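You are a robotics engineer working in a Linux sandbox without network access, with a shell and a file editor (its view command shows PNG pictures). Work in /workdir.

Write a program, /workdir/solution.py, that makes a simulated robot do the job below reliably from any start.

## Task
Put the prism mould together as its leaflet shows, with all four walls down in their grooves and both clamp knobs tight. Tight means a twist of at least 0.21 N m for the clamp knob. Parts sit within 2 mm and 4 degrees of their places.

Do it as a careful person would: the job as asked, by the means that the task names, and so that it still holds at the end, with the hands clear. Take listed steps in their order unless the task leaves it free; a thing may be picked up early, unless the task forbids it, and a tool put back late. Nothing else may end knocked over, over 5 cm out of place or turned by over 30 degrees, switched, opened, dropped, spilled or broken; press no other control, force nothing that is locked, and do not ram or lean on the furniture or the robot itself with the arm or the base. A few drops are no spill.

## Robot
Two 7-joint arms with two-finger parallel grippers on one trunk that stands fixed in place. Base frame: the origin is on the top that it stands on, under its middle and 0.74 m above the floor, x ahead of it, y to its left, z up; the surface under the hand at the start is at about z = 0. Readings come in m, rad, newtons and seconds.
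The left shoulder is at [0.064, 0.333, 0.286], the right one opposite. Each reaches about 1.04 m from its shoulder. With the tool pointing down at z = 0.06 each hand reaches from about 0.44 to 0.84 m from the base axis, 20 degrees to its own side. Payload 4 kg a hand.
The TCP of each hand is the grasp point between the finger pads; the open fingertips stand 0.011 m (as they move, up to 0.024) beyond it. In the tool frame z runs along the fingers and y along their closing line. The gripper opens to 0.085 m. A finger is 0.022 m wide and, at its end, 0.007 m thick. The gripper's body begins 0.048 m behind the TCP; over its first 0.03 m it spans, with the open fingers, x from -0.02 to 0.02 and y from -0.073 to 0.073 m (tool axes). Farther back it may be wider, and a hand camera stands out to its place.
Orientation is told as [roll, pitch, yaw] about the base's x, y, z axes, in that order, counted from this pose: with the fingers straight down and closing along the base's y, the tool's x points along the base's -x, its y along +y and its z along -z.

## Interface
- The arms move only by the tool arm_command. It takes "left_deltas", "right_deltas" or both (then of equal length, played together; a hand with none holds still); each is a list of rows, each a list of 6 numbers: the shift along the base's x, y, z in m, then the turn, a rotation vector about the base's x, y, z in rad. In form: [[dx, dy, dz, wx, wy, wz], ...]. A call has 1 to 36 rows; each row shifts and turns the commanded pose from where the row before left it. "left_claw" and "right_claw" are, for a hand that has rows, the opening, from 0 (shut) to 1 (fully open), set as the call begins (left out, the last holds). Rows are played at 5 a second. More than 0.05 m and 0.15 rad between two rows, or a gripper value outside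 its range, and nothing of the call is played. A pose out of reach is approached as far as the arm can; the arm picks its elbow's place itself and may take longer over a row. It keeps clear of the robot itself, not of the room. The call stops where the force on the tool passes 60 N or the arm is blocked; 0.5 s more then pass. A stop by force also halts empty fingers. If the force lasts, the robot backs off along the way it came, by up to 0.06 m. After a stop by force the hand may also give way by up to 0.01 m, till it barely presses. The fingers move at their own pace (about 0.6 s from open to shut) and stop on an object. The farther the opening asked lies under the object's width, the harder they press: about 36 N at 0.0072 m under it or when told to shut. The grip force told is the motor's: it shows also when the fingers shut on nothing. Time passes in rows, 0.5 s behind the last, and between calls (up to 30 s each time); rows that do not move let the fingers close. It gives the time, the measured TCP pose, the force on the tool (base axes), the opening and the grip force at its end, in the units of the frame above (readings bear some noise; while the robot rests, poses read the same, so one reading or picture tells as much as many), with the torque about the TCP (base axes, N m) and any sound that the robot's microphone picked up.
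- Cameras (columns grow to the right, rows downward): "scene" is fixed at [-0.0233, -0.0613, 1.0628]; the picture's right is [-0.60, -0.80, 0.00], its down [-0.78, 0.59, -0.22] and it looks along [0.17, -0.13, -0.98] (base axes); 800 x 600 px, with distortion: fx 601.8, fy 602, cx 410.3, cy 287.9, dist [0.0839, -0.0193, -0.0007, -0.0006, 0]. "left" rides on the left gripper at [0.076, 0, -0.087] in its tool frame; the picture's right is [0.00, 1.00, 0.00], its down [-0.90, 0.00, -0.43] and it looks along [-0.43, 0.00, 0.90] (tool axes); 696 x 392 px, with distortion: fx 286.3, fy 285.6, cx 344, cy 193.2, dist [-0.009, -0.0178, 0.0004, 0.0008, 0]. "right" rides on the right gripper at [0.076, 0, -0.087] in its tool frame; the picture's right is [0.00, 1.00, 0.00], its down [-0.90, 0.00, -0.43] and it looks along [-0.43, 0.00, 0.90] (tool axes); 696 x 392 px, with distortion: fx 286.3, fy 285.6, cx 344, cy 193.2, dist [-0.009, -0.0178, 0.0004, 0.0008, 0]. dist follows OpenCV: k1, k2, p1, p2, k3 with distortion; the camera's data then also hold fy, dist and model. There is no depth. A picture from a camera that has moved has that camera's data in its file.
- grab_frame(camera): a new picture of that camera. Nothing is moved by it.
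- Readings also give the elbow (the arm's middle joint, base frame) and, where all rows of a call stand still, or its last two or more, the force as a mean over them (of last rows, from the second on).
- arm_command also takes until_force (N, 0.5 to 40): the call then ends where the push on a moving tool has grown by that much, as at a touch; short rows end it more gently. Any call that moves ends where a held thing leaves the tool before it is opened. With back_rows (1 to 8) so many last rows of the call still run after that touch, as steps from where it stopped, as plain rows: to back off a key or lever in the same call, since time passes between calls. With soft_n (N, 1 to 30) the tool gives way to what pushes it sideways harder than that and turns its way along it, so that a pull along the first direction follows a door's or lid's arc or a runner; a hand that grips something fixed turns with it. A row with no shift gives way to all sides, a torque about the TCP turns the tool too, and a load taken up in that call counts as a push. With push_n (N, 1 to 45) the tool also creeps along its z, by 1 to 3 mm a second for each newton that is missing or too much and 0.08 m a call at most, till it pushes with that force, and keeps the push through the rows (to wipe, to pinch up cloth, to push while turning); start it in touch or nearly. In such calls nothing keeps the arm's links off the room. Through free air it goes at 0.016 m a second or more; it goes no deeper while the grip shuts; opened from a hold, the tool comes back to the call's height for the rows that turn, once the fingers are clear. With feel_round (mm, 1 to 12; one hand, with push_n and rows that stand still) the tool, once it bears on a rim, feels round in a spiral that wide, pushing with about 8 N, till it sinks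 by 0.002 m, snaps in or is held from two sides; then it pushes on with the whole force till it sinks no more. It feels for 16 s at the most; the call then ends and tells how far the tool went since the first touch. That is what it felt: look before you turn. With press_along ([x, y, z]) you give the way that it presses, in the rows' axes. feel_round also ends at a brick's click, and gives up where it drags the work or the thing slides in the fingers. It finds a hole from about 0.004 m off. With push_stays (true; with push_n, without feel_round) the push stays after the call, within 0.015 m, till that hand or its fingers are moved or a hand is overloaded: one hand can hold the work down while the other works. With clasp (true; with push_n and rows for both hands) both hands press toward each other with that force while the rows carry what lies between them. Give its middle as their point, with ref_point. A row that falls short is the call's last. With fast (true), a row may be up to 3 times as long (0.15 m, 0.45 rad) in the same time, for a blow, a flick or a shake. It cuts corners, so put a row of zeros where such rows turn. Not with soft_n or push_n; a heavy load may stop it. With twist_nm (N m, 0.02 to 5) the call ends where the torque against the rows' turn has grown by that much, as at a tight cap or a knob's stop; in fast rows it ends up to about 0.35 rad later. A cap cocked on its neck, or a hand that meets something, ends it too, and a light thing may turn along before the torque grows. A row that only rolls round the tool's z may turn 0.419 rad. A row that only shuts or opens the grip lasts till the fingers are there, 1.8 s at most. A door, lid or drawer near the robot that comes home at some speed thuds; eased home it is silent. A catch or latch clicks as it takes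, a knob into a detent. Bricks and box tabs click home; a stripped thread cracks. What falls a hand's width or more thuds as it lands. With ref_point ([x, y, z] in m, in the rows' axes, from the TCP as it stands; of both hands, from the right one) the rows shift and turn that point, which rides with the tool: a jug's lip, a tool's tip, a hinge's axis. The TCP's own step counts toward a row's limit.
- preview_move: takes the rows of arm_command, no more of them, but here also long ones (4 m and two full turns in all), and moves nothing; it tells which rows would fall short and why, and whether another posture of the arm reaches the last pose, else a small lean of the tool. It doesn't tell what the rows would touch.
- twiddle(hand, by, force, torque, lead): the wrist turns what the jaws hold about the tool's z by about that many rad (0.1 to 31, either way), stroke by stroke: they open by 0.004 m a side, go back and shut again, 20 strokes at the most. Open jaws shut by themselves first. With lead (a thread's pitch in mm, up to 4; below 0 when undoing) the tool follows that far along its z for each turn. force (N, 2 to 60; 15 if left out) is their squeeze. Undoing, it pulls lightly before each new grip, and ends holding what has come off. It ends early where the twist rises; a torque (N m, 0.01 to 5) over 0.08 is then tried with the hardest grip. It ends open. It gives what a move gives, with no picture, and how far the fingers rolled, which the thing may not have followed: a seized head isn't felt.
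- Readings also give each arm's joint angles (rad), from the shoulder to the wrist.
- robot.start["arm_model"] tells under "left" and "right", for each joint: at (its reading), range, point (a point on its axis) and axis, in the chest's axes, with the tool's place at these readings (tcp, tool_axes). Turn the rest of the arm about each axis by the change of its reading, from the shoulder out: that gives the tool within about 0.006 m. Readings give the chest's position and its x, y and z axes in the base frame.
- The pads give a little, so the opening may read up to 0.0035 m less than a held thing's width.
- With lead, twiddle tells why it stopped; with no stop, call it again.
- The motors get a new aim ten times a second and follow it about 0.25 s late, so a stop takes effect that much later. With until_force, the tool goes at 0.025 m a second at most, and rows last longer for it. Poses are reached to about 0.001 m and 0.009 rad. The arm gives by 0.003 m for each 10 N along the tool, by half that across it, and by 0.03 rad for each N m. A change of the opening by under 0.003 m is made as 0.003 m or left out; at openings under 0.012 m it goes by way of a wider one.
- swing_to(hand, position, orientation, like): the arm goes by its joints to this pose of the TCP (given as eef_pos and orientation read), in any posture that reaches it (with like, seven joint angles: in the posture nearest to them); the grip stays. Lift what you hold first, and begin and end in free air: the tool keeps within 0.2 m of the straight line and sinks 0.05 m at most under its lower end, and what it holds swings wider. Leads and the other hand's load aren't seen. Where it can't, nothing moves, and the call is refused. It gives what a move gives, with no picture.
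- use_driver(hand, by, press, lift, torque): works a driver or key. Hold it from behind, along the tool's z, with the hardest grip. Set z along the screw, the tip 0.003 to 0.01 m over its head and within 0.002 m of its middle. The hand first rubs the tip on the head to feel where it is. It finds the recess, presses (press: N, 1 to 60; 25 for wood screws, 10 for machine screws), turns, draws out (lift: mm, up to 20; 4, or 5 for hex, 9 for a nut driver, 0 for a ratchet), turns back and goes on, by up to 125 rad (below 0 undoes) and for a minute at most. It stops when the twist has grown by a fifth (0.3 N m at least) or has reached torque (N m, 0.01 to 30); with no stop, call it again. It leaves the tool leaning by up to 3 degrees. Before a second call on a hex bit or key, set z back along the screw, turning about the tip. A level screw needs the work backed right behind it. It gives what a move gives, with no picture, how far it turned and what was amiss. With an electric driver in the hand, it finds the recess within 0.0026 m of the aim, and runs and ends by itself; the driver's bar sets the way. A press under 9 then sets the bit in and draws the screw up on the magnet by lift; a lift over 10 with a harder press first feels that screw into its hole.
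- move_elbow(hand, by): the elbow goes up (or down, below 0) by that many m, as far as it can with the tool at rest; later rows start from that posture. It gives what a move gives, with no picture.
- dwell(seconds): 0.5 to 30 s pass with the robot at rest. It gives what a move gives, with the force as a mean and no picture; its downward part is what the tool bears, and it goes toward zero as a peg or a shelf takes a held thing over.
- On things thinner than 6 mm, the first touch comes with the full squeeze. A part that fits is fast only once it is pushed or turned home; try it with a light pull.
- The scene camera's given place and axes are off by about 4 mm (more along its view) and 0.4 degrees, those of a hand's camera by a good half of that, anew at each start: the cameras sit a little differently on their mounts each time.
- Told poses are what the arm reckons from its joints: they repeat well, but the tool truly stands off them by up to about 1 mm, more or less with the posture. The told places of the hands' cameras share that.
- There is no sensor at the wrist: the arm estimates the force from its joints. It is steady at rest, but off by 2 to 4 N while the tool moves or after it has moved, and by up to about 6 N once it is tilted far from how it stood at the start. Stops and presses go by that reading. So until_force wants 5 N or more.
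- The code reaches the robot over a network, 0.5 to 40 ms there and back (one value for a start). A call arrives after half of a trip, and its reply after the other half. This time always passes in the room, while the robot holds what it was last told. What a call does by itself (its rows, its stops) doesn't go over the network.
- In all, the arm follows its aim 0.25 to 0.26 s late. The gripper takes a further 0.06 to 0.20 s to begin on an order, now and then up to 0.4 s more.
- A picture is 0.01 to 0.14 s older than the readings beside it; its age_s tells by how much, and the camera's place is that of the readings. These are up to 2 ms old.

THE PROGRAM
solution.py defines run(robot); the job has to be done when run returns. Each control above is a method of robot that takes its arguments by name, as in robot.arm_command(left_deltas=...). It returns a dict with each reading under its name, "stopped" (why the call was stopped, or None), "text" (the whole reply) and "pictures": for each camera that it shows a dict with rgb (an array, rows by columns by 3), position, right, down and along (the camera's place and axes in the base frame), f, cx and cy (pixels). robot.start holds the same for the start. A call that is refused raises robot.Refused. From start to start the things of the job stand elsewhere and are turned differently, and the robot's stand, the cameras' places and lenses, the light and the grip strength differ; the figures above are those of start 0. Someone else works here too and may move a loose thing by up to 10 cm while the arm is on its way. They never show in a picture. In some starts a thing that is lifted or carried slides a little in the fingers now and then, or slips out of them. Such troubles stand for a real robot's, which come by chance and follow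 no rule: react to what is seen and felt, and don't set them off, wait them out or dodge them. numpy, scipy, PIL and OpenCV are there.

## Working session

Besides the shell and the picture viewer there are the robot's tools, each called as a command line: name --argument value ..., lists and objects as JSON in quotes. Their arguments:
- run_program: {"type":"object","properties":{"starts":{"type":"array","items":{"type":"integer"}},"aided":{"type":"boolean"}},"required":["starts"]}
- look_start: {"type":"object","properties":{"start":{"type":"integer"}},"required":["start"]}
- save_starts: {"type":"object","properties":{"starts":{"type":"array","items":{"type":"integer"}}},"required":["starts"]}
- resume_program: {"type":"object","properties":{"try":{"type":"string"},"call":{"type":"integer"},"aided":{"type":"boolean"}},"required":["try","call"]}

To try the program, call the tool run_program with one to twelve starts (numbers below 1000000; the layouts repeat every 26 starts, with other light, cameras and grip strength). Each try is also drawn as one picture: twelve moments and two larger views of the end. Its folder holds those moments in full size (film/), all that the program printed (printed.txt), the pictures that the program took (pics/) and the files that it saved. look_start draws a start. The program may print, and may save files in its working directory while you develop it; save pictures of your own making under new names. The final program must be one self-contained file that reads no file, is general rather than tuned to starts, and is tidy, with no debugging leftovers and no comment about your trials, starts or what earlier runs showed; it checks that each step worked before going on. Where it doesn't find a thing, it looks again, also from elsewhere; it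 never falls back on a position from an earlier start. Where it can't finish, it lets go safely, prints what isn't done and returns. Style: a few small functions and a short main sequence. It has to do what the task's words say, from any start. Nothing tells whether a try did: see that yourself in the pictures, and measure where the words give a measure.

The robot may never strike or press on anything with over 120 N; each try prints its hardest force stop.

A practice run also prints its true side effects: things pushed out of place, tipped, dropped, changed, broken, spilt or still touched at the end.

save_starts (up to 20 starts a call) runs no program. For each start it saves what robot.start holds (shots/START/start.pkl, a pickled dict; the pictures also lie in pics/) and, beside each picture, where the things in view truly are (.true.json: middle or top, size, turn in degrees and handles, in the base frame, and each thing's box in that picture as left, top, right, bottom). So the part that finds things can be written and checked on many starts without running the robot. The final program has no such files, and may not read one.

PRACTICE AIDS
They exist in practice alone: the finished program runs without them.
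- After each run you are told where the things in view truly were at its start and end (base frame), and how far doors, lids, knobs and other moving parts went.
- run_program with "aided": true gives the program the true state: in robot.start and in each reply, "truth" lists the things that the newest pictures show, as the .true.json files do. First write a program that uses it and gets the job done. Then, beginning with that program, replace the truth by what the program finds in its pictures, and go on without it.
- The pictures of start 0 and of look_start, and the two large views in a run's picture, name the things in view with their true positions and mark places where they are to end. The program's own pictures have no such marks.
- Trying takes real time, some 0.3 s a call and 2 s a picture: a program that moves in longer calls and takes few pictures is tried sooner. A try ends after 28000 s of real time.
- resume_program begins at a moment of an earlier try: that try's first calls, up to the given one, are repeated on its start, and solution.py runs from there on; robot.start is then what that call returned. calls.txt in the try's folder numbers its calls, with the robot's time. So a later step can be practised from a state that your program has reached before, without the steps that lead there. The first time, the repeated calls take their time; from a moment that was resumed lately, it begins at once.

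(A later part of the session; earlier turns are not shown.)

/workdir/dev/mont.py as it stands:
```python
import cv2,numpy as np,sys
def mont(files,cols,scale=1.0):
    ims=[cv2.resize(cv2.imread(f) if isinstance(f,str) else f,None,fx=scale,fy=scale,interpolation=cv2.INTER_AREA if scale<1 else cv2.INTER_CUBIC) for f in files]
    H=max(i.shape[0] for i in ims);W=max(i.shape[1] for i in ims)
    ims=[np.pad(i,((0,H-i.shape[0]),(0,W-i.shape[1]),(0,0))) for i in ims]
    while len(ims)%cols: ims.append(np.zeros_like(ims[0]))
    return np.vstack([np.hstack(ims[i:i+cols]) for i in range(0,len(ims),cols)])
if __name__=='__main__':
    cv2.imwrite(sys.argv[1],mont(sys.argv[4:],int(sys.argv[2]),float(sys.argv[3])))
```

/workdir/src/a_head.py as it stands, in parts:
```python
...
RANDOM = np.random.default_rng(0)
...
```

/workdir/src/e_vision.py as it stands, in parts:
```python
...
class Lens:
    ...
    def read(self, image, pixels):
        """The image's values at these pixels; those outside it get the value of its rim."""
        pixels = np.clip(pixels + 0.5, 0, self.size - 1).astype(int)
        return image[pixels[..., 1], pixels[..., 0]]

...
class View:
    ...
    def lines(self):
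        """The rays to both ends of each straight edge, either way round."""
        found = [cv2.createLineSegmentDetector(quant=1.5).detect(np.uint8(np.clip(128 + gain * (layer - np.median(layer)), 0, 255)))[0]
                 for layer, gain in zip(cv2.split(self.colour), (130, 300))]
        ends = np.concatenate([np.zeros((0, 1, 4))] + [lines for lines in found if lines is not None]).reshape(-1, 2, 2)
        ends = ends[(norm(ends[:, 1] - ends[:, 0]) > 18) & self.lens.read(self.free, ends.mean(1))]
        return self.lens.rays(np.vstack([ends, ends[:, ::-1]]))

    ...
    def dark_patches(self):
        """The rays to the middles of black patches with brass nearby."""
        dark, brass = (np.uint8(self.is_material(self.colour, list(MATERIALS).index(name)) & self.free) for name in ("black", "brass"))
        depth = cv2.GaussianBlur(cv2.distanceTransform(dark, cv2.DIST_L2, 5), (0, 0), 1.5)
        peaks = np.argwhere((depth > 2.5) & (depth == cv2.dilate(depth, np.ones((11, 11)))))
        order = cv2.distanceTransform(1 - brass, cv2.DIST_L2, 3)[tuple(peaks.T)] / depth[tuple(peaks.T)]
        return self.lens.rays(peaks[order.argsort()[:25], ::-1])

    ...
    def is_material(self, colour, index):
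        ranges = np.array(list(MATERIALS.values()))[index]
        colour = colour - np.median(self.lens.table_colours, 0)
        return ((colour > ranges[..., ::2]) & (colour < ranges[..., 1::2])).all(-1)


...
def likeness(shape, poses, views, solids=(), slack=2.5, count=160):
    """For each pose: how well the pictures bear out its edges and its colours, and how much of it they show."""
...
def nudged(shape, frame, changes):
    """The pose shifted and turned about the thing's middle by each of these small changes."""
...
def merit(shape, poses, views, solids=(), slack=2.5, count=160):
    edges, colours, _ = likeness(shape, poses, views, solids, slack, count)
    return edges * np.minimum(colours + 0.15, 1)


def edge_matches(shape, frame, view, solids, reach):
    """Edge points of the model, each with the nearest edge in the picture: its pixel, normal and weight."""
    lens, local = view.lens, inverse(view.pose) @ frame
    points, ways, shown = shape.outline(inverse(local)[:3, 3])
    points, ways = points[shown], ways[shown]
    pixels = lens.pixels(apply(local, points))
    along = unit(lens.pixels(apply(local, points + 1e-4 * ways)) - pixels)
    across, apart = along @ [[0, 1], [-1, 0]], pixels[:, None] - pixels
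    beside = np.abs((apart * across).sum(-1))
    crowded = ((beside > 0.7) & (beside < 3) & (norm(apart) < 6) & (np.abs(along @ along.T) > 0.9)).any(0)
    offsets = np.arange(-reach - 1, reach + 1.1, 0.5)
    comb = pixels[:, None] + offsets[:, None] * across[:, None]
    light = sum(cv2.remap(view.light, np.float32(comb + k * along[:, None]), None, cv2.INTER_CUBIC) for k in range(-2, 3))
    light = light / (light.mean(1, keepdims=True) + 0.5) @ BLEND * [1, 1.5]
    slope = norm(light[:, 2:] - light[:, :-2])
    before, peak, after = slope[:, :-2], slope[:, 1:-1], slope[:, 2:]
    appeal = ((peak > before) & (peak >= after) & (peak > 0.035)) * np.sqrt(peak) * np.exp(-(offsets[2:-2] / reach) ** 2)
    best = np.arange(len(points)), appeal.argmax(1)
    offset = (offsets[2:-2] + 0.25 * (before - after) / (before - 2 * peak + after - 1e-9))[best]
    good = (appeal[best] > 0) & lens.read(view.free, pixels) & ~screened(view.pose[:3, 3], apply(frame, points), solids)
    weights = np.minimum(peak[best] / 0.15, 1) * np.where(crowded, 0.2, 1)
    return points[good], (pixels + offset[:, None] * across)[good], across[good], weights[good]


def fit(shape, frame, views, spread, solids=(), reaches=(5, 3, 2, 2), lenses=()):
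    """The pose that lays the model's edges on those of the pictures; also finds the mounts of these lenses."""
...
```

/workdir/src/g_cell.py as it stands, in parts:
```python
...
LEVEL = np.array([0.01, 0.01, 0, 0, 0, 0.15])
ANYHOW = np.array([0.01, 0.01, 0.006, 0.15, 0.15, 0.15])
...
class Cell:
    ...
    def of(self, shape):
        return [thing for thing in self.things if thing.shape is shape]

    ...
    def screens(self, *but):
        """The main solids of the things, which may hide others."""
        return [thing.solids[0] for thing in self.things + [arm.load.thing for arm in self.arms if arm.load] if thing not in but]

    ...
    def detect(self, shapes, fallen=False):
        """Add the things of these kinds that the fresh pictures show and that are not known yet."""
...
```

```bash
cd /workdir && cat src/f_arm.py src/g_cell.py
```

```text
# ---------------------------------------------------------------- one arm

class Setback(Exception):
    """A step did not work out and has to be taken up anew."""


class Arm:
    """One arm with its gripper and camera. `aim` is the pose that the robot was last told."""

    def __init__(self, cell, name):
        self.cell, self.name = cell, name
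        self.chain = Chain(cell.reply["arm_model"][name], cell.reply["chest position"])
        self.aim, self.opening, self.load = self.tool, OPEN, None
        picture = cell.reply["pictures"][name]
        self.lens, self.camera = Lens(picture), inverse(self.tool) @ camera_pose(picture)
        self.foot = self.chain.points[0] * [1, 1, 0]
        self.rest = np.array([-1.3 * np.sign(self.foot[1]), 0.05, 0, 1.55, 0, 1.4, 0])

    def read(self, reading):
        return np.array(self.cell.reply[f"{self.name}_{reading}"])

    @property
    def tool(self):
        return pose(self.read("eef_pos"), Rotation.from_euler("xyz", self.read("orientation")).as_matrix() @ DOWN)

    @property
    def posture(self):
        return self.read("joint angles")

    @property
    def other(self):
        return next(arm for arm in self.cell.arms if arm is not self)

    @property
    def balls(self):
        return self.load.balls if self.load else hand_balls(self.opening)

    def solids(self, posture):
        """The arm in this posture, as an obstacle for the other one."""
        places, _, tool = (part[0] for part in self.chain.forward(posture))
        return [rod(places[1], places[3], 0.07), rod(places[3], places[5], 0.06),
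                box(tool, (0, 0, -0.3), (0, 0, -0.095), 0.047), box(tool, (-0.06, -0.04, -0.17), (0.105, 0.04, -0.08)),
                box(tool, (-0.02, -0.072, -0.095), (0.02, 0.072, -0.04)), box(tool, (-0.013, -0.045, -0.04), (0.013, 0.045, 0.02))]

    def clearance(self, postures, balls, solids, floor):
        """For each posture, the least gap between the arm with these hand balls and anything else."""
        links, radii = link_balls(self.chain, postures)
        hand = apply(self.chain.forward(postures)[2], balls[..., :3])
        itself = (norm(hand[:, :, None] - links[:, None, :3]) - balls[..., 3:] - radii[:3]).min((1, 2))
        return np.min([gaps(hand, balls[..., 3], solids, floor), gaps(links, radii, solids, 0.1) - 0.01, itself], 0)

    def call(self, control, **arguments):
        try:
            self.cell.reply = getattr(self.cell.robot, control)(**arguments)
        except self.cell.robot.Refused as refusal:
            raise Setback(f"the {self.name} arm refused a move: {refusal}") from None
        return self.cell.reply["stopped"]

    def swing(self, posture):
        target = self.chain.forward(posture)[2][0]
        stopped = self.call("swing_to", hand=self.name, position=target[:3, 3].tolist(), like=posture.tolist(),
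                            orientation=Rotation.from_matrix(target[:3, :3] @ DOWN).as_euler("xyz").tolist())
        self.aim = self.tool if stopped else target
        if stopped:
            raise Setback(f"the {self.name} arm was stopped: {stopped}")

    def travel(self, goal):
        """Go to a posture by a way that keeps clear of everything known."""
        solids = self.cell.solids() + self.other.solids(self.other.posture)
        way = route(self.chain, self.posture, goal, lambda postures: self.clearance(postures, self.balls, solids, self.cell.floor))
        if way is None:
            raise Setback(f"no free way for the {self.name} arm")
        for posture in way:
            self.swing(posture)

    def park(self):
        if np.abs(self.posture - self.rest)[:6].max() > 0.05:
            self.travel(np.r_[self.rest[:6], np.clip(self.posture[6], -1.5, 1.5)])

    def move(self, target, step=0.02, opening=None, touch=None):
        """Go straight to a pose; with `touch`, only till that force is felt. Tells whether it was."""
        change = difference(self.aim, target)
        count = int(np.clip(np.ceil(max(norm(change[:3]) / step, norm(change[3:]) / 0.1)), 1, 35))
        arguments = {f"{self.name}_deltas": [(change / count).tolist()] * count}
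        if opening is not None:
            self.opening = opening
            arguments[f"{self.name}_claw"] = opening / OPEN
        stopped = self.call("arm_command", **arguments, **({"until_force": touch} if touch else {}))
        way = unit(change[:3])
        self.aim = moved(target, way * (way @ (self.tool - target)[:3, 3])) if stopped else target
        if stopped and "as much as was asked" not in stopped:
            self.aim = self.tool
            raise Setback(f"the {self.name} arm was stopped: {stopped}")
        return bool(stopped)


# ---------------------------------------------------------------- what is where

LEVEL = np.array([0.01, 0.01, 0, 0, 0, 0.15])
ANYHOW = np.array([0.01, 0.01, 0.006, 0.15, 0.15, 0.15])
PITCH = 0.02
GROUND = np.stack(np.meshgrid(np.arange(-0.4, 1.1, PITCH), np.arange(-1.1, 1.1, PITCH), [0.0], indexing="ij"), -1)[:, :, 0]


def ground_value(layer, points):
    cell = np.clip(np.round((points - GROUND[0, 0])[..., :2] / PITCH).astype(int), 0, np.subtract(layer.shape, 1))
    return layer[cell[..., 0], cell[..., 1]]


class Cell:
    """The robot and all that it has seen. `views` are the pictures since anything last moved."""

    def __init__(self, robot):
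        self.robot, self.reply = robot, robot.start
        self.arms = [Arm(self, name) for name in HANDS]
        self.things, self.views = [], []
        self.seen, self.bare = np.zeros((2, *GROUND.shape[:2]))
        self.body = MAST + [rod(arm.foot + low * Z, arm.foot + high * Z, radius) for arm in self.arms
                            for low, high, radius in ((0, 0.2, 0.047), (0.255, 0.286, 0.072))]
        for arm in self.arms:
            self.snap(arm, robot.start)

    def of(self, shape):
        return [thing for thing in self.things if thing.shape is shape]

    def solids(self, *but):
        return self.body + [solid for thing in self.things if thing not in but for solid in thing.solids]

    def screens(self, *but):
        """The main solids of the things, which may hide others."""
        return [thing.solids[0] for thing in self.things + [arm.load.thing for arm in self.arms if arm.load] if thing not in but]

    @property
    def floor(self):
        """How high the hands travel: over the leaflet's height while it is not known where that stands."""
        return 0.055 if self.of(LEAFLET) else 0.28

    @property
    def table(self):
        """Which cells of the ground lie within the table's outline."""
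        bare = cv2.morphologyEx(np.uint8(self.bare > 0.5 * self.seen + 0.03), cv2.MORPH_OPEN, np.ones((3, 3)))
        _, patches, stats, _ = cv2.connectedComponentsWithStats(bare)
        cells = np.argwhere((stats[patches, cv2.CC_STAT_AREA] > 40) & (bare > 0))
        return cv2.fillConvexPoly(0 * bare, cv2.convexHull(np.int32(cells[:, ::-1])), 1) if len(cells) else 0 * bare + 1

    def snap(self, arm, reply=None):
        picture = (reply or self.robot.grab_frame(camera=arm.name))["pictures"][arm.name]
        balls = hand_balls(arm.read("width"))
        balls[:, :3] = apply(inverse(arm.camera @ pose(*np.split(arm.lens.mount_error, 2))), balls[:, :3])
        view = View(picture, arm.lens, balls, self.body + arm.solids(arm.posture)[:2] + arm.other.solids(arm.other.posture))
        local = apply(inverse(view.pose), GROUND)
        pixels = arm.lens.pixels(local)
        view.covers = arm.lens.read(view.free, pixels) * np.clip(2.1 - 2.5 * norm(local), 0, 1) * ~screened(view.pose[:3, 3], GROUND + 0.012 * Z, self.screens())
        self.seen += view.covers
        self.bare += view.covers * view.is_material(arm.lens.read(view.colour, pixels), list(MATERIALS).index("table"))
        self.views = self.views[-15:] + [view]
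        return view

    def look(self, arm, points, distance, unlike=(), but=None):
        """Bring this hand's camera to where it sees most of the points, from a new side, and take a picture."""
        arm.other.park()
        count = 400
        turns = Rotation.from_rotvec(RANDOM.normal(0, 0.35, (count, 3)) * [1, 1, 0]) * Rotation.from_euler(
            "xz", np.c_[[np.pi - 0.2] * count, RANDOM.uniform(0, 2 * np.pi, count)])
        cameras = np.tile(np.eye(4), (count, 1, 1))
        cameras[:, :3, :3] = turns.as_matrix()
        cameras[:, :3, 3] = RANDOM.choice(points, count) - turns.apply([0, -0.2, 1]) * distance * RANDOM.uniform(0.95, 1.25, (count, 1))
        local = (points - cameras[:, None, :3, 3]) @ cameras[:, :3, :3]
        framed = (np.abs(local[..., :2] + [0, 0.22] * local[..., 2:]) < [1.1, 0.4] * local[..., 2:]).all(-1)
        gain = (framed * ~screened(cameras[:, None, :3, 3], points, self.solids(but)) * np.minimum(1.2 * distance / norm(local), 1) ** 3).mean(1)
        for view in unlike:
            change = difference(view.pose, cameras)
            gain *= np.minimum(norm(change[:, :3]) / distance + 0.2, 1) * np.minimum(0.4 * norm(change[:, 3:]) + 0.2, 1)
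        postures, index = arm.chain.solve(cameras @ inverse(arm.camera), np.array([-0.5, 0, 0.5]))
        gain = gain[index] / (8 + np.abs(postures - arm.posture).max(1)) * (arm.chain.margin(postures) > 0.1)
        gain *= arm.clearance(postures, arm.balls, arm.obstacles(), max(self.floor, 0.07)) > 0.025
        for best in np.argsort(-gain)[:20:5]:
            with contextlib.suppress(Setback):
                if gain[best] > 0:
                    arm.travel(postures[best])
                    return self.snap(arm)
        return self.snap(arm)

    def scan(self, arm, centre=None, radius=2.0):
        """Look at the least seen part of the table on this arm's side, or of a patch of it."""
        need = cv2.dilate(self.table, np.ones((5, 5))) * np.exp(-2 * sum(view.covers for view in self.views))
        need = need * (norm(GROUND - arm.foot) < 0.9) * (gaps(GROUND[..., None, :], 0, self.body) > 0.01) + 1e-9
        if centre is None:
            need *= np.where(norm(GROUND - arm.foot) < norm(GROUND - arm.other.foot) + 0.1, 1, 0.3)
        else:
            need *= np.exp(-(norm(GROUND - centre) / radius) ** 4)
        points = RANDOM.choice(GROUND.reshape(-1, 3), 150, p=need.ravel() / need.sum())
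        return self.look(arm, points + 0.02 * Z, min(0.15 + radius, 0.44), [] if centre is None else self.views[-2:])

    def detect(self, shapes, fallen=False):
        """Add the things of these kinds that the fresh pictures show and that are not known yet."""
        table, screens, found = cv2.dilate(self.table, np.ones((3, 3))), self.screens(), []
        for shape in shapes:
            lacking, poses = shape.count - len(self.of(shape)), []
            rests = shape.rests if fallen or shape.rounded else shape.rests[:1]
            rests = [pose(height * Z) @ rest for rest in rests for height in ((0, 0.01, 0.05) if fallen else (0,))]
            for view in self.views if lacking else ():
                tried = guesses(shape, view, rests)
                feet = apply(tried, np.outer(shape.body[:, 0], X))
                tried = tried[ground_value(table, feet).all(1) & (gaps(apply(tried, shape.core), 0, self.solids()) > 0)]
                poses += list(tried[np.argsort(-merit(shape, tried, [view], screens, 3.5, 40))[:30]])
            poses = np.reshape(poses, (-1, 4, 4))
            promise = merit(shape, poses, self.views, screens, 3.5)
            for _ in range(2 * lacking + 2):
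                if promise.max(initial=0) > 0.3:
                    best = poses[promise.argmax()]
                    promise[np.abs(apply(poses, shape.core).mean(1) - apply(best, shape.core).mean(0)).max(1) < 0.012] = 0
                    promise[norm(apply(poses, shape.core).mean(1) - apply(best, shape.core).mean(0)) < 0.04] *= 0.6
                    best = fit(shape, best, self.views, ANYHOW if fallen or shape.rounded else LEVEL, screens, (5, 3, 3))
                    edges, colours, shown = (value[0] for value in likeness(shape, best[None], self.views, screens))
                    found.append((edges * min(colours + 0.15, 1) * min(0.6 + 0.4 * shown, 1), Thing(shape, best)))
        for score, thing in sorted(found, key=lambda entry: -entry[0]):
            apart = gaps(apply(thing.pose, thing.shape.core), 0, self.solids()) > 0.001
            if score > 0.5 and apart and len(self.of(thing.shape)) < thing.shape.count:
                thing.score = score
                self.things.append(thing)
```

```bash
cd /workdir && cat dev/data.py dev/vw.py dev/t10.py dev/t13.py dev/e8.py; cat dev/mkhack.sh
```

```text
import sys; sys.path.insert(0,'/workdir/dev')
from vz import *
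import glob,time
def load(*fs):
    for f in fs: exec(compile(open(f'/workdir/src/{f}.py').read(),f'/workdir/src/{f}.py','exec'),sys.modules['__main__'].__dict__)
def _pose(p,a):
    T=np.eye(4); T[:3,:3]=Rot.from_euler('z',a,degrees=True).as_matrix(); T[:3,3]=p; return T
NAMES={'grooved end plate':'plate','mould wall':'wall','clamp knob':'knob','prism mould base':'base','prism mould leaflet':'leaflet','knob peg block':'block','mortar prism':'prism'}
def conv(t):
    k=NAMES[t['name']]; c=np.array(t['centre'])
    if k=='knob': return k,_pose(c,0)
    T=_pose([c[0],c[1],max(t['foot_top_z'][0],0)],t['yaw'])
    if k=='plate': T=T@_pose([.0055,0,0],-90)
    if k in('block','prism') and t['size'][0]<t['size'][1]: T=T@_pose([0,0,0],90)
    return k,T
def survey(s): return pickle.load(open(glob.glob('/workdir/runs/01[456]_start%s/shots.pkl'%s)[0],'rb'))
STARTS=sorted([int(f.split('start')[1].split('/')[0]) for f in glob.glob('/workdir/runs/01[456]_start*/shots.pkl')],key=lambda s:s%26)
def truth(s):
    L=[t for f in glob.glob(f'/workdir/shots/{s%26}/pics/*.true.json') for t in json.load(open(f))['things']]
    for s2 in STARTS:
        if s2%26==s%26: L=[t for sh in survey(s2)['shots'] for t in sh['truth']]+L
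    R=[]
    for t in L:
        if t['name'] in NAMES:
            k,T=conv(t)
            if not any(k==k2 and np.linalg.norm((T-T2)[:3,3])<.01 for k2,T2 in R): R.append((k,T))
    return R
if __name__=='__main__':
    pickle.dump({s:truth(s) for s in range(26)},open('/workdir/dev/truth.pkl','wb'))
TRUTH=pickle.load(open('/workdir/dev/truth.pkl','rb'))
from data import *
import __main__ as M
load('a_head','b_kin','c_space','d_shapes','e_vision','f_arm')
SH=dict(base=M.BASE,plate=M.PLATE,wall=M.WALL,knob=M.KNOB,block=M.BLOCK,prism=M.PRISM,leaflet=M.LEAFLET)
class C0: pass
def views(D):
    c=C0(); c.reply=dict(D['start'],pictures={s['hand']:s['pic'] for s in D['shots']}); c.arms=[M.Arm(c,h) for h in M.HANDS]; V=[]; Z=M.Z
    for s in D['shots']:
        if s['hand']=='scene': continue
        c.reply=s['reply']; a=c.arms[M.HANDS.index(s['hand'])]
        b=M.hand_balls(a.read('width')); b[:,:3]=M.apply(M.inverse(M.camera_pose(s['pic']))@a.tool,b[:,:3])
        v=M.View(s['pic'],a.lens,b,M.MAST+[r for a in c.arms for r in (M.rod(a.foot,a.foot+.2*Z,.047),M.rod(a.foot+.26*Z,a.foot+.286*Z,.072))]+a.solids(a.posture)[:2]+a.other.solids(a.other.posture))
        v.rgb=cv2.remap(s['pic']['rgb'],*a.lens.maps,cv2.INTER_CUBIC); V.append(v)
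    return V
def draw(v,items,k=1,edges=False):
    im=np.clip((v.light[...,::-1]**(1/2.2))*150,0,255).astype(np.uint8); im[~v.free]=im[~v.free]*.7+[60,0,0]
    if edges: im[v.edge_gaps.min(-1)==0]=(0,255,255)
    im=cv2.resize(im,None,fx=k,fy=k,interpolation=cv2.INTER_CUBIC)
    for sh,T,*col in items:
        L=M.inverse(v.pose)@T; P,_,ok=sh.outline(M.inverse(L)[:3,3]); u=((v.lens.pixels(M.apply(L,P[ok]))+.5)*k).astype(int); u=u[(u>=0).all(1)&(u<im.shape[1::-1]).all(1)]
        im[u[:,1],u[:,0]]=col[0] if col else (0,0,255)
    return im
from vw import *
load('g_cell')
def cellof(D):
    S=D['shots'][:-1]; r=C0(); r.start=dict(D['start'],pictures={s['hand']:s['pic'] for s in S})
    sn=Cell.snap; Cell.snap=lambda *a:None; c=Cell(r); Cell.snap=sn
    for s in S: c.reply=s['reply']; a=c.arms[HANDS.index(s['hand'])]; a.camera=inverse(a.tool)@camera_pose(s['pic']); c.snap(a,dict(pictures={s['hand']:s['pic']}))
    return c
KN={v:k for k,v in SH.items()}
if __name__=='__main__' and len(sys.argv)>1:
  R={}
  for s in STARTS[int(sys.argv[1])::2]:
    t=time.time(); c=cellof(survey(s)); c.detect(SHAPES[:2]); c.detect(SHAPES[2:]); msg=[]; left=list(TRUTH[s%26]); es=[]
    for th in c.things:
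        k=KN[th.shape]; e=[(norm((th.middle-(T2[:3,3] if k in('knob','leaflet') else Thing(th.shape,T2).middle))[:2]) if k2==k else 9) for k2,T2 in left]+[9]
        if min(e)<(.04 if k=='leaflet' else .012):
            k2,T2=left.pop(np.argmin(e)); es.append(th.score)
            if k in('base','plate') and norm(difference(T2,th.pose)[3:])>.1: msg.append('TURNED '+k)
        elif k!='prism': msg.append('false %s %.2f %s %.3f'%(k,th.score,th.middle.round(2),min(e)))
    print(s,round(time.time()-t),'low %.2f'%min(es),msg,[(k,T[:2,3].round(2).tolist(),ground_value(c.seen,T[:3,3]).round(1).item()) for k,T in left],flush=True)
    R[s]=[(KN[t.shape],t.pose) for t in c.things],c.seen,c.bare
  pickle.dump(R,open(f'det{sys.argv[1]}.pkl','wb'))
from vw import *
args=sys.argv[1:]; sys.argv=sys.argv[:1]; exec(open('t10.py').read())
ims=[]
for s,k,xy in eval(args[0]):
    c=cellof(survey(s)); c.detect(SHAPES[:2]); sh=SH[k]; sc=c.screens()
    T=min([T for k2,T in TRUTH[s%26] if k2==k],key=lambda T:norm(T[:2,3]-xy)); P=T[:3,3] if k=='knob' else Thing(sh,T).middle
    G=np.concatenate([guesses(sh,v,sh.rests if k=='knob' else sh.rests[:1]) for v in c.views]); d=norm(apply(G,sh.middle[None])[:,0]-P); G=G[d<.03]; d=d[d<.03]
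    if not len(G): G=T[None]; d=[9]
    m=merit(sh,G,c.views,sc,3.5); F=fit(sh,G[m.argmax()],c.views,ANYHOW if k=='knob' else LEVEL,sc,(5,3,3))
    print(s,k,'true',np.ravel(likeness(sh,T[None],c.views,sc)).round(2),'guesses',len(G),'best %.2f d %.3f'%(m.max(),d[m.argmax()]),'fit',np.ravel(likeness(sh,F[None],c.views,sc)).round(2),norm(Thing(sh,F).middle-P).round(3))
    w=[likeness(sh,F[None],[v],sc)[2][0] for v in c.views]
    for i in np.argsort(w)[::-1][:3]:
        v=c.views[i]; u=v.lens.pixels(apply(inverse(v.pose),P[None]))[0]*1.6; ims.append(cv2.getRectSubPix(draw(v,[(sh,F)],1.6),(230,200),tuple(u)))
cv2.imwrite('m1.png',mont(ims,6))

def camera_pose(picture):
    return pose(picture["position"], Rotation.from_matrix(np.c_[picture["right"], picture["down"], picture["along"]]).as_matrix())
class Lens:
    def __init__(self, picture):
        self.focal, self.centre = np.array([picture["f"], picture["fy"]]), np.array([picture["cx"], picture["cy"]])
import pickle,time
print=lambda *a:None
class Cell:
    def __init__(s,robot):
        s.robot=robot; s.reply=robot.start; s.arms=[Arm(s,h) for h in HANDS]; s.floor=0.28
    def solids(s): return MAST+[r for a in s.arms for r in (rod(a.foot,a.foot+.2*Z,.047),rod(a.foot+.26*Z,a.foot+.286*Z,.072))]
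def run(robot):
    c=Cell(robot); shots=[]
    P=np.stack(np.meshgrid(np.arange(-.15,.95,.05),np.arange(-.8,.7,.05),[.02]),-1).reshape(-1,3)
    P=P[(np.minimum(*[norm(P-a.foot) for a in c.arms])<0.9)&(gaps(P[:,None],0,c.solids())>0.01)]
    need=np.ones(len(P))
    def seen(C):
        l=(P-C[:,None,:3,3])@C[:,:3,:3]; x,y=l[...,0]/l[...,2],l[...,1]/l[...,2]
        return ((l[...,2]>0)&(abs(x)<1.1)&(y>-.6)&(y<.2)&~screened(C[:,None,:3,3],P,c.solids()))*np.clip(1.6-1.3*norm(l),0,.8)
    def shot(a):
        r=robot.grab_frame(camera=a); shots.append(dict(hand=a,pic=r['pictures'][a],truth=r.get('truth'),reply={k:v for k,v in c.reply.items() if k not in('pictures','truth')}))
    for a in c.arms: a.move(moved(a.aim,(0.36-a.aim[2,3])*Z),0.04)
    for a in c.arms[::-1]:
        a.other.park()
        for i in range(4):
            t0=time.process_time(); n=500
            w=need*(norm(P-a.foot)<norm(P-a.other.foot)+0.1)
            aim=P[RANDOM.choice(len(P),n,p=w/w.sum())]
            R=(Rotation.from_rotvec(RANDOM.normal(0,.3,(n,3))*[1,1,0])*Rotation.from_euler('xz',np.c_[[np.pi-.2]*n,RANDOM.uniform(0,7,n)])).as_matrix()
            C=np.tile(np.eye(4),(n,1,1)); C[:,:3,:3]=R; C[:,:3,3]=aim-R@[0,-.1,.5]
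            q,k=a.chain.solve(C@inverse(a.camera),np.array([-.4,0,.4]))
            ok=(a.clearance(q,a.balls,c.solids()+a.other.solids(a.other.posture),c.floor)>0.03)&(a.chain.margin(q)>.1); q,k=q[ok],k[ok]
            S=seen(C); g=(S@w)[k]/(5+abs(q-a.posture).max(1)); j=g.argmax()
            try: a.travel(q[j])
            except Setback as e: print(e,q[j]); continue
            need*=1-S[k[j]]; shot(a.name); print(a.name,c.reply['time'],round(need.mean(),2),len(q),np.round(q[j],2),'err',abs(q[j]-a.posture).max().round(3),round(time.process_time()-t0,2))
    a.park(); shot('scene')
    pickle.dump(dict(start={k:v for k,v in robot.start.items() if k!='pictures'},shots=shots),open('shots.pkl','wb'))
python3 - $1 <<'P'
import pickle,sys
m=pickle.load(open('/workdir/shots/4/start.pkl','rb'))['arm_model']
r=lambda f:open('/workdir/'+f).read()
open('/workdir/solution.py','w').write(r('src/a_head.py')+r('src/b_kin.py')+r('dev/meas_in.py')+r('dev/hack.py').replace('MODEL=%s','MODEL='+repr(m))+r(sys.argv[1]))
P
```

View /workdir/start0/pics/000_scene.png

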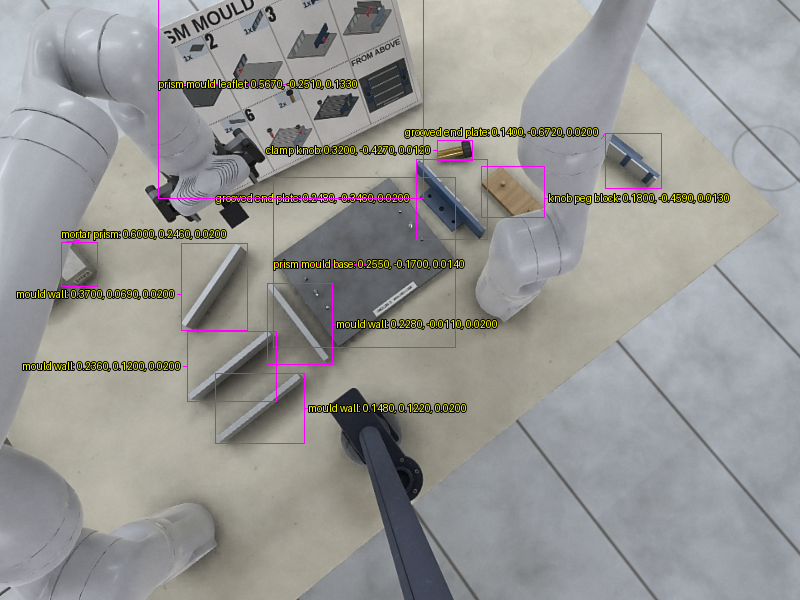

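```bash
cd /workdir && cat dev/vz.py dev/hack.py dev/e5.py dev/e6.py dev/e3.py; ls runs; ls runs/008_start4 runs/008_start4/pics | head -80
```

```text
import numpy as np, cv2, pickle, sys, json
sys.path.insert(0,'/workdir/dev')
from mont import mont
from scipy.spatial.transform import Rotation as Rot
np.set_printoptions(precision=4,suppress=True,linewidth=170)
def proj(p,X):
    X=np.asarray(X,float); Rc=np.c_[p['right'],p['down'],p['along']]
    c=(X-p['position'])@Rc; x=c[...,0]/c[...,2]; y=c[...,1]/c[...,2]
    k1,k2,p1,p2,k3=p['dist']; r=np.minimum(x*x+y*y,2.8); s=1+k1*r+k2*r*r
    return np.stack([p['f']*(x*s+2*p1*x*y+p2*(r+2*x*x))+p['cx'],p['fy']*(y*s+p1*(r+2*y*y)+2*p2*x*y)+p['cy']],-1)
def ortho(p,o,u,v,ur,vr,res,grid=None,gain=1):
    "rectify onto plane o+a*u+b*v; a to right, b up"
    a=np.arange(ur[0],ur[1],res); b=np.arange(vr[1],vr[0],-res)
    X=np.array(o)+a[None,:,None]*np.array(u)+b[:,None,None]*np.array(v)
    uv=proj(p,X).astype(np.float32)
    im=cv2.remap(np.ascontiguousarray(p['rgb'][...,::-1]),uv[...,0],uv[...,1],cv2.INTER_CUBIC)
    im=np.clip(im.astype(float)*gain,0,255).astype(np.uint8)
    if grid:
        ov=im.copy()
        for t in np.arange(np.ceil(ur[0]/grid),ur[1]/grid)*grid:
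            x=int(round((t-ur[0])/res)); cv2.line(ov,(x,0),(x,len(b)),(0,255,255),1)
        for t in np.arange(np.ceil(vr[0]/grid),vr[1]/grid)*grid:
            y=int(round((vr[1]-t)/res)); cv2.line(ov,(0,y),(len(a),y),(0,255,255),1)
        im=cv2.addWeighted(im,0.7,ov,0.3,0)
        for t in np.arange(np.ceil(ur[0]/grid),ur[1]/grid)*grid:
            cv2.putText(im,'%d'%round(t*1000),(int((t-ur[0])/res)+1,10),0,0.33,(0,0,255),1)
        for t in np.arange(np.ceil(vr[0]/grid),vr[1]/grid)*grid:
            cv2.putText(im,'%d'%round(t*1000),(0,int((vr[1]-t)/res)-1),0,0.33,(0,0,255),1)
    return im
def start(s): return pickle.load(open(f'/workdir/shots/{s}/start.pkl','rb'))
import pickle,time
DOWN=np.diag([-1.,1,-1])
np.set_printoptions(precision=2,suppress=True,linewidth=170)
MODEL=%s
MOUNT={'right':P6(np.array([0.2432,-1.9029,2.1227,0.9152,0.0332,-3.2089])/1000),'left':P6(np.array([2.07,1.1,0,0.9,0.8,-0.8])/1000)}
def tool(p,yaw,pitch=0): return pose(p,Rotation.from_euler('yz',[pitch,yaw]).as_matrix()@DOWN)
class H:
    def __init__(s,robot):
        s.r=robot; s.last=robot.start; s.shots=[]; s.aim={h:s.T(h) for h in HANDS}
        s.C={h:Chain(MODEL[h],[0,0,0.2858]) for h in HANDS}
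    def T(s,h): return pose(s.last[h+'_eef_pos'],Rotation.from_euler('xyz',s.last[h+'_orientation']).as_matrix()@DOWN)
    def rep(s,h,tag,t=None):
        r=s.last; extra=[l for l in r['text'].split('\n') if not l.startswith(('left_','right_','chest','time','left joints','right joints'))]
        print(tag,r['time'],'' if t is None else difference(t,s.T(h))*1000,'F',r[h+'_contact_force'],'M',r[h+'_wrist_torque'],'w',r[h+'_width'],r[h+'_grip_force'],[e[:230] if 'changed by' not in e else 'TOUCH' for e in extra] or '')
    def goto(s,h,t,then=None):
        q,_=s.C[h].solve(t); q0=np.array(s.last[h+'_joint angles'])
        ez=s.C[h].forward(q)[0][:,3,2]
        q=q[np.argmin(abs(q-q0).sum(1)-10*ez-30*np.minimum(s.C[h].margin(q),0.25))]
        s.last=s.r.swing_to(hand=h,position=t[:3,3].tolist(),orientation=Rotation.from_matrix(t[:3,:3]@DOWN).as_euler('xyz').tolist(),like=q.tolist()); s.rep(h,'swing',t); s.aim[h]=t
    def rows(s,h,rows,tag='rows',t=None,**kw):
        if 'claw' in kw: kw[h+'_claw']=kw.pop('claw')
        s.last=s.r.arm_command(**{h+'_deltas':np.array(rows,float).tolist()},**kw); s.rep(h,tag,t)
    def line(s,h,t,step=0.02,tag='line',**kw):
        d=difference(s.aim[h],t); n=int(np.ceil(max(norm(d[:3])/step,norm(d[3:])/0.1,1)))
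        s.rows(h,[d/n]*n+[0*d]*(0 if 'until_force' in kw else 1),tag,t,**kw)
        if s.last['stopped']: t=moved(t,unit(d[:3])*(unit(d[:3])@(s.T(h)[:3,3]-t[:3,3])))
        s.aim[h]=t
    def grip(s,h,w): s.rows(h,[[0]*6]*5,'grip',claw=w/0.085)
    def shot(s,h,name=''):
        r=s.r.grab_frame(camera=h); s.shots.append(dict(name=name,hand=h,pic=r['pictures'][h],T=s.T(h) if h!='scene' else None)); s.truth=r.get('truth')
        pickle.dump(s.shots,open('shots.pkl','wb'))
        return V(r['pictures'][h])
    def see(s,h,model,T0,name=''):
        v=s.shot(h,name); f=lambda x:model
        x,r,ms=fit([(v,f)],lambda x:[inverse(v.told@MOUNT[h])@T0@P6(x)],[.002,.002,.0003,1e-4,1e-4,.02],(5,3,2,2))
        print('see',name,x*1000,np.median(abs(r))); return T0@P6(x*[1,1,0,0,0,1])
PLATE=([((-.022,-.088,0),(-.014,.088,.04)),((-.0141,-.045,0),(.014,.045,.006))]+[((-.025,a,0),(-.02195,b,.04)) for a,b in((-.088,-.0805),(-.0695,-.0305),(-.0195,.0195),(.0305,.0695),(.0805,.088))],[((0,0,.006),.0048),((0,.033,.006),.0036),((0,-.033,.006),.0036)])
WALL=([((-.0825,-.005,0),(.0825,.005,.04))],[])
BASE=pose([0.305,-0.17,0],[0,0,-np.pi/2])
def up(t,z): return moved(t,[0,0,z])
def run(robot):
    b=H(robot); h='right'
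    BASE=pose([0.305,-0.02,0],[0,0,-np.pi/2])
    def kn(): 
        r=[(t['centre'],t['yaw'],t['tilt']) for t in b.last['truth'] if 'knob' in t['name'] and 'clamp' in t['name'] and t['centre'][1]>-0.4]; print('   K',r); return r
    b.goto('left',tool([0.45,0.4,0.35],0.5))
    P=pose([0.315,-0.225,0],[0,0,np.radians(86)])@pose([0.0055,0,0]); G=tool([-0.0195,0,0.037],np.pi/2)
    b.goto(h,up(P@G,0.07)); b.line(h,up(P@G,0.05),claw=0.4); b.line(h,P@G); b.grip(h,0); b.line(h,up(P@G,0.09))
    goal=BASE@pose([-0.105,0,0.01],[0,0,np.pi])@G
    b.line(h,up(goal,0.07)); b.line(h,up(goal,0.022)); b.line(h,up(goal,-0.004),0.002,'down',until_force=15); b.grip(h,0.03); b.line(h,up(goal,0.08))
    b.goto(h,tool([0.458,-0.167,0.1],1.57)); b.rows(h,[[0]*6]*4,claw=1); v=b.shot(h,'knob'); b.rows(h,[[0]*6]); c=np.array(kn()[0][0])
    C=v.told; im=v.rgb.astype(float)
    br=((im[...,0]-im[...,2])/(im.sum(2)+30)>0.19).astype(np.uint8)
    n,l,st,ce=cv2.connectedComponentsWithStats(cv2.morphologyEx(br,cv2.MORPH_CLOSE,np.ones((5,5))))
    k=1+np.argmin(norm(ce[1:]-v.px(apply(inverse(C),c)))+1000*(st[1:,4]<200)); y,x=np.nonzero(l==k)
    d=np.c_[x,y,np.ones(len(x))]@np.linalg.inv(v.K).T@C[:3,:3].T; P=C[:3,3]+d*((0.011-C[2,3])/d[:,2])[:,None]
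    a=np.linalg.eigh(np.cov(P[:,:2].T))[1][:,1]; a*=np.sign(a@(c-P.mean(0))[:2]); a=np.arctan2(a[1],a[0]); print(np.degrees(a))
    K=pose(c,Rotation.from_euler('yz',[np.radians(81),a]).as_matrix())@pose([0,0,-0.031])
    G=tool([0,0,0.054],0,-np.radians(55))@pose([0,0,-0.015])@pose(turn=[0,0,0]); G=pose(turn=[0,0,0])@G
    print(K@G)
    b.goto(h,up(K@G,0.07)); b.rows(h,[[0]*6]*2,claw=0.65); b.shot(h,'knob'); kn()
    b.line(h,K@G); b.grip(h,0); b.line(h,up(K@G,0.1)); b.shot(h,'held'); kn()
    S=pose([0.34,0.0,0.01],[0,0,np.radians(150)])
    b.goto(h,up(S@G,0.08)); b.shot(h,'held'); kn(); b.line(h,up(S@G,0.006)); b.line(h,up(S@G,-0.004),0.001,until_force=5); kn()
    b.grip(h,0.05); kn(); b.line(h,up(S@G,0.08)); 
    c=kn()[0][0]
    G=tool([0,0,0.068],0); S=pose(c[:2]+[0.01],[0,0,1.57])
    b.goto(h,up(S@G,0.06)); b.shot(h,'stand'); b.line(h,S@G); b.grip(h,0); b.line(h,up(S@G,0.07)); b.shot(h,'held'); kn()
    S=pose([0.305,0.085,0.016],[0,0,1.57])
    b.line(h,up(S@G,0.06)); b.line(h,up(S@G,0.016)); b.shot(h,'over'); kn()
    b.line(h,up(S@G,0.0),0.001,until_force=6); kn()
    for i in range(3):
        b.last=robot.twiddle(hand=h,by=[3,25,31][i],lead=1.25,torque=0.3); b.rep(h,'tw',S@G); print([l for l in b.last['text'].split('\n') if not l.startswith(('left_','right_'))],b.last['stopped']); kn()
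    b.shot(h,'end')
def run(robot):
    b=H(robot); h='right'
    BASE=pose([0.305,-0.02,0],[0,0,-np.pi/2])
    def kn(): 
        r=[(t['centre'],t['yaw'],t['tilt']) for t in b.last['truth'] if 'knob' in t['name'] and 'clamp' in t['name'] and t['centre'][1]>-0.4]; print('   K',r); return r
    b.goto('left',tool([0.45,0.4,0.35],0.5))
    P=pose([0.315,-0.225,0],[0,0,np.radians(86)])@pose([0.0055,0,0]); G=tool([-0.0195,0,0.037],np.pi/2)
    b.goto(h,up(P@G,0.07)); b.line(h,up(P@G,0.05),claw=0.4); b.line(h,P@G); b.grip(h,0); b.line(h,up(P@G,0.09))
    goal=BASE@pose([-0.105,0,0.01],[0,0,np.pi])@G
    b.line(h,up(P@G,0.2)); b.goto(h,up(goal,0.15)); b.line(h,up(goal,0.022)); b.line(h,up(goal,-0.004),0.002,'down',until_force=15); b.grip(h,0.03); b.line(h,up(goal,0.08))
    b.goto(h,tool([0.458,-0.167,0.1],1.57)); b.rows(h,[[0]*6]*4,claw=1); v=b.shot(h,'knob'); b.rows(h,[[0]*6]); c=np.array(kn()[0][0])
    C=v.told; im=v.rgb.astype(float)
    br=((im[...,0]-im[...,2])/(im.sum(2)+30)>0.19).astype(np.uint8)
    n,l,st,ce=cv2.connectedComponentsWithStats(cv2.morphologyEx(br,cv2.MORPH_CLOSE,np.ones((5,5))))
    k=1+np.argmin(norm(ce[1:]-v.px(apply(inverse(C),c)))+1000*(st[1:,4]<200)); y,x=np.nonzero(l==k)
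    d=np.c_[x,y,np.ones(len(x))]@np.linalg.inv(v.K).T@C[:3,:3].T; P=C[:3,3]+d*((0.011-C[2,3])/d[:,2])[:,None]
    a=np.linalg.eigh(np.cov(P[:,:2].T))[1][:,1]; a*=np.sign(a@(c-P.mean(0))[:2]); a=np.arctan2(a[1],a[0]); print(np.degrees(a))
    K=pose(c,Rotation.from_euler('yz',[np.radians(81),a]).as_matrix())@pose([0,0,-0.031])
    G=tool([0,0,0.054],0,-np.radians(55))@pose([0,0,-0.015])@pose(turn=[0,0,0]); G=pose(turn=[0,0,0])@G
    print(K@G)
    b.goto(h,up(K@G,0.07)); b.rows(h,[[0]*6]*2,claw=0.65); b.shot(h,'knob'); kn()
    b.line(h,K@G); b.grip(h,0); b.line(h,up(K@G,0.1)); b.shot(h,'held'); kn()
    S=pose([0.34,0.0,0.01],[0,0,np.radians(150)])
    b.goto(h,up(S@G,0.08)); b.shot(h,'held'); kn(); b.line(h,up(S@G,0.006)); b.line(h,up(S@G,-0.004),0.001,until_force=5); kn()
    b.grip(h,0.05); kn(); b.line(h,up(S@G,0.08)); 
    c=kn()[0][0]
    G=tool([0,0,0.068],0); S=pose(c[:2]+[0.01],[0,0,1.57])
    b.goto(h,up(S@G,0.06)); b.shot(h,'stand'); b.line(h,S@G); b.grip(h,0); b.line(h,up(S@G,0.07)); b.shot(h,'held'); kn()
    S=pose([0.305,0.085,0.016],[0,0,1.57])
    b.line(h,up(S@G,0.06)); b.line(h,up(S@G,0.016)); b.shot(h,'over'); kn()
    b.line(h,up(S@G,0.0),0.001,until_force=6); kn()
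    b.grip(h,0.042)
    sg=-1
    def roll(a,lead=0,**k):
        n=int(np.ceil(abs(a)/(0.145 if lead else 0.4))); b.rows(h,[[0,0,-lead*a/2/np.pi/n,0,0,-a/n]]*n,'roll',S@G,**k)
    for i in range(11):
        q=b.last[h+'_joint angles']; print(q,[l for l in b.last['text'].split('\n') if 'allow' in l])
        roll(-np.floor((2.9+sg*q[6])/(np.pi/4))*np.pi/4)
        b.rows(h,[[0]*6],'shut',claw=0.028/0.085)
        roll(1.5*np.pi,0.00125*(i%2),twist_nm=0.3); kn()
        if b.last['stopped']: break
        b.rows(h,[[0]*6],'open',claw=0.042/0.085)
        if i%2==0: b.rows(h,[[0,0,-0.00094,0,0,0]])
def run(robot):
    b=H(robot); h='right'
    b.goto('left',tool([0.4,0.35,0.35],0.5))
    def true(name,c):
        t=min([t for t in b.last['truth'] if name in t['name']],key=lambda t:norm(np.array(t['centre'])-c)); return pose(t['centre'][:2]+[0],[0,0,np.radians(t['yaw'])])@pose([0.0055*(name=='plate'),0,0])
    def pick(name,c,model,G):
        while True:
            P=P0=true(name,c); b.goto(h,up(P@G,0.07)); b.rows(h,[[0]*6]*2,claw=1); P=b.see(h,model,P,name)
            b.line(h,up(P@G,0.05),claw=0.4); b.line(h,P@G)
            if norm(difference(P0,true(name,c))[:3])<0.003: break
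            print('MOVED',difference(P0,true(name,c))); b.line(h,up(P@G,0.07))
        b.grip(h,0); b.line(h,up(P@G,0.09))
    for c,side in (([0.371,-0.377,0],-1),([0.431,-0.462,0],1)):
        G=tool([-0.0195,0,0.037],-np.pi/2*-side)
        pick('plate',c,PLATE,G)
        goal=BASE@pose([side*0.105,0,0.01],[0,0,0 if side>0 else np.pi])@G
        b.goto(h,up(goal,0.07))
        for off in ([[0.0012,0,0],[0.002,0,0],[0,0.002,0],[0,-0.0028,0]] if side<0 else [])+[[0,0,0]]:
            g=moved(goal,off); print('OFF',off)
            b.line(h,up(g,0.022)); b.line(h,up(g,-0.004),0.002,'down',until_force=10)
        b.grip(h,0.03); b.line(h,up(goal,0.08)); b.shot('scene'); b.rows(h,[[0]*6])
    G=tool([0,0,0.04],0)
    pick('wall',[0.33,0.015,0],WALL,G)
    goal=BASE@pose([0,0.075,0.01])@G
    b.goto(h,up(goal,0.08))
    for off in [[0,0,0],[0.0005,0,0],[-0.0005,0,0],[0.001,0,0],[-0.001,0,0],[0.0016,0,0],[0,0.0005,0],[0,-0.0005,0],[0,0.001,0],[0,-0.001,0],[0,0.0016,0],[0,0,0]]:
        g=moved(goal,off); print('OFF',off)
        b.line(h,up(g,0.046)); b.line(h,up(g,0.025),0.0015,'down',until_force=5); b.shot(h,'in')
    b.line(h,up(g,-0.004),0.002,'down',until_force=10); b.grip(h,0.03); b.line(h,up(goal,0.08)); b.shot(h,'end')
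003_start4
004_start4
005_start4
006_start4
007_start4
008_start4
009_start4
010_start10
011_start10
012_start10
013_start10
014_start0
014_start1
014_start13
014_start7
015_start28
015_start29
015_start30
015_start31
015_start32
015_start34
015_start35
015_start36
015_start37
015_start38
015_start40
015_start41
016_start42
016_start43
016_start44
016_start45
016_start46
016_start47
016_start48
016_start49
016_start50
016_start51
runs/008_start4:
calls.txt
film
film.png
pics
printed.txt
shots.pkl
solution.py

runs/008_start4/pics:
000_left.json
000_left.png
000_right.json
000_right.png
000_scene.json
000_scene.png
005_right.json
005_right.png
028_scene.json
028_scene.png
033_right.json
033_right.png
046_scene.json
046_scene.png
051_right.json
051_right.png
061_right.json
061_right.png
065_right.json
065_right.png
068_right.json
068_right.png
072_right.json
072_right.png
076_right.json
076_right.png
079_right.json
079_right.png
083_right.json
083_right.png
086_right.json
086_right.png
090_right.json
090_right.png
093_right.json
093_right.png
097_right.json
097_right.png
100_right.json
100_right.png
105_right.json
105_right.png
```

```bash
cd /workdir && python3 - <<'P'
import re
s=open('src/e_vision.py').read()
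s=s.replace('''        found = [cv2.createLineSegmentDetector(quant=1.5).detect(np.uint8(np.clip(128 + gain * (layer - np.median(layer)), 0, 255)))[0]
                 for layer, gain in zip(cv2.split(self.colour), (130, 300))]
''','''        bright, yellow = cv2.split(np.uint8(np.clip(128 + [130, 300] * (self.colour - np.median(self.colour, (0, 1))), 0, 255)))
        blue = cv2.morphologyEx(255 * self.mask("blue"), cv2.MORPH_CLOSE, np.ones((9, 9)))
        found = [cv2.createLineSegmentDetector(scale=scale, quant=1.5).detect(layer)[0]
                 for layer, scale in ((bright, 0.8), (yellow, 0.8), (yellow, 0.35), (blue, 0.3))]
''')
s=s.replace('''        dark, brass = (np.uint8(self.is_material(self.colour, list(MATERIALS).index(name)) & self.free) for name in ("black", "brass"))
''','''        dark, brass = self.mask("black"), self.mask("brass")
''')
s=s.replace('''        return ((colour > ranges[..., ::2]) & (colour < ranges[..., 1::2])).all(-1)
''','''        return ((colour > ranges[..., ::2]) & (colour < ranges[..., 1::2])).all(-1) | (glare & (ranges[..., 1] > 0.55))

    def mask(self, material):
        return np.uint8(self.is_material(self.colour, list(MATERIALS).index(material)) & self.free)
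''').replace('''        ranges = np.array(list(MATERIALS.values()))[index]
''','''        ranges, glare = np.array(list(MATERIALS.values()))[index], colour[..., 0] > 5.48
''')
s=s.replace('''def edge_matches(''','''def climb(shape, frame, views, spread, solids):
    """A nearby pose of higher merit, by random trials in a narrowing range."""
    for scale in np.geomspace(1, 0.15, 5):
        changes = RANDOM.normal(0, 0.25 * scale * spread, (40, 6))
        changes[::2, :3] += RANDOM.normal(0, 0.012 * scale, (20, 1)) * frame[:3, 0] * [1, 1, 0] * (not shape.rounded)
        tried = np.vstack([[frame], nudged(shape, frame, changes)])
        frame = tried[merit(shape, tried, views, solids, 2 + 2 * scale).argmax()]
    return frame


def edge_matches(''')
open('src/e_vision.py','w').write(s)
s=open('src/g_cell.py').read()
s=s.replace('''                    best = fit(shape, best, self.views, ANYHOW if fallen or shape.rounded else LEVEL, screens, (5, 3, 3))
''','''                    spread = np.array([0.012, 0.012, 0.006, 0.3, 0.3, 0.6]) if shape.rounded else ANYHOW if fallen else LEVEL
                    views = [view for view in self.views if likeness(shape, best[None], [view], screens)[2] > 0.02] or self.views
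                    best = fit(shape, climb(shape, best, views, spread, screens), views, spread / 4, screens, (3, 2))
''')
open('src/g_cell.py','w').write(s)
s=open('dev/t10.py').read()
s=s.replace("c.detect(SHAPES[:2]); c.detect","c.detect(SHAPES[:2]); calib(c); c.detect").replace("KN={","""def calib(c):
    for b in c.of(BASE): b.pose=fit(BASE,b.pose,c.views,LEVEL,c.screens(b),lenses=[a.lens for a in c.arms])
KN={""")
open('dev/t10.py','w').write(s)
s=open('dev/t13.py').read()
s=s.replace("c.detect(SHAPES[:2]);","c.detect(SHAPES[:2]); calib(c);").replace("F=fit(sh,G[m.argmax()],c.views,ANYHOW if k=='knob' else LEVEL,sc,(5,3,3))","sp=np.array([0.012, 0.012, 0.006, 0.3, 0.3, 0.6]) if k=='knob' else LEVEL; F=fit(sh,climb(sh,G[m.argmax()],c.views,sp,sc),c.views,sp/4,sc,(3,2))")
open('dev/t13.py','w').write(s)
P
cd dev; export OMP_NUM_THREADS=1; (python3 t10.py 0 > o0.txt 2>&1 & python3 t10.py 1 > o1.txt 2>&1; wait); cat o0.txt o1.txt
```

```text
0 6 low 0.71 [] []
28 7 low 0.52 [] []
30 7 low 0.75 [] []
32 6 low 0.58 [] [('knob', [0.4, -0.69], 1.3)]
34 5 low 0.68 ['false wall 0.66 [0.22 0.13 0.02] 0.188'] [('wall', [0.26, 0.31], 1.4)]
36 6 low 0.62 [] []
38 7 low 0.60 [] []
40 7 low 0.75 [] []
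42 6 low 0.54 [] []
44 6 low 0.68 [] [('knob', [0.26, -0.74], 1.0)]
46 7 low 0.72 [] []
48 6 low 0.70 ['false wall 0.55 [0.98 0.39 0.02] 0.526'] [('wall', [0.86, -0.13], 0.1)]
51 6 low 0.67 [] []
1 7 low 0.61 ['false block 0.80 [ 0.   -0.15  0.01] 9.000'] []
29 7 low 0.69 [] []
31 6 low 0.54 [] [('prism', [0.65, 0.42], 1.5)]
7 6 low 0.67 [] []
35 6 low 0.72 [] []
37 5 low 0.63 [] [('plate', [0.15, -0.15], 0.7), ('prism', [0.9, -0.35], 0.7)]
13 6 low 0.57 [] []
41 7 low 0.61 [] []
43 6 low 0.57 ['false wall 0.74 [-0.08  0.29  0.02] 0.939'] [('wall', [0.84, 0.11], 0.5)]
45 7 low 0.63 [] []
47 6 low 0.71 [] []
49 6 low 0.67 [] []
```

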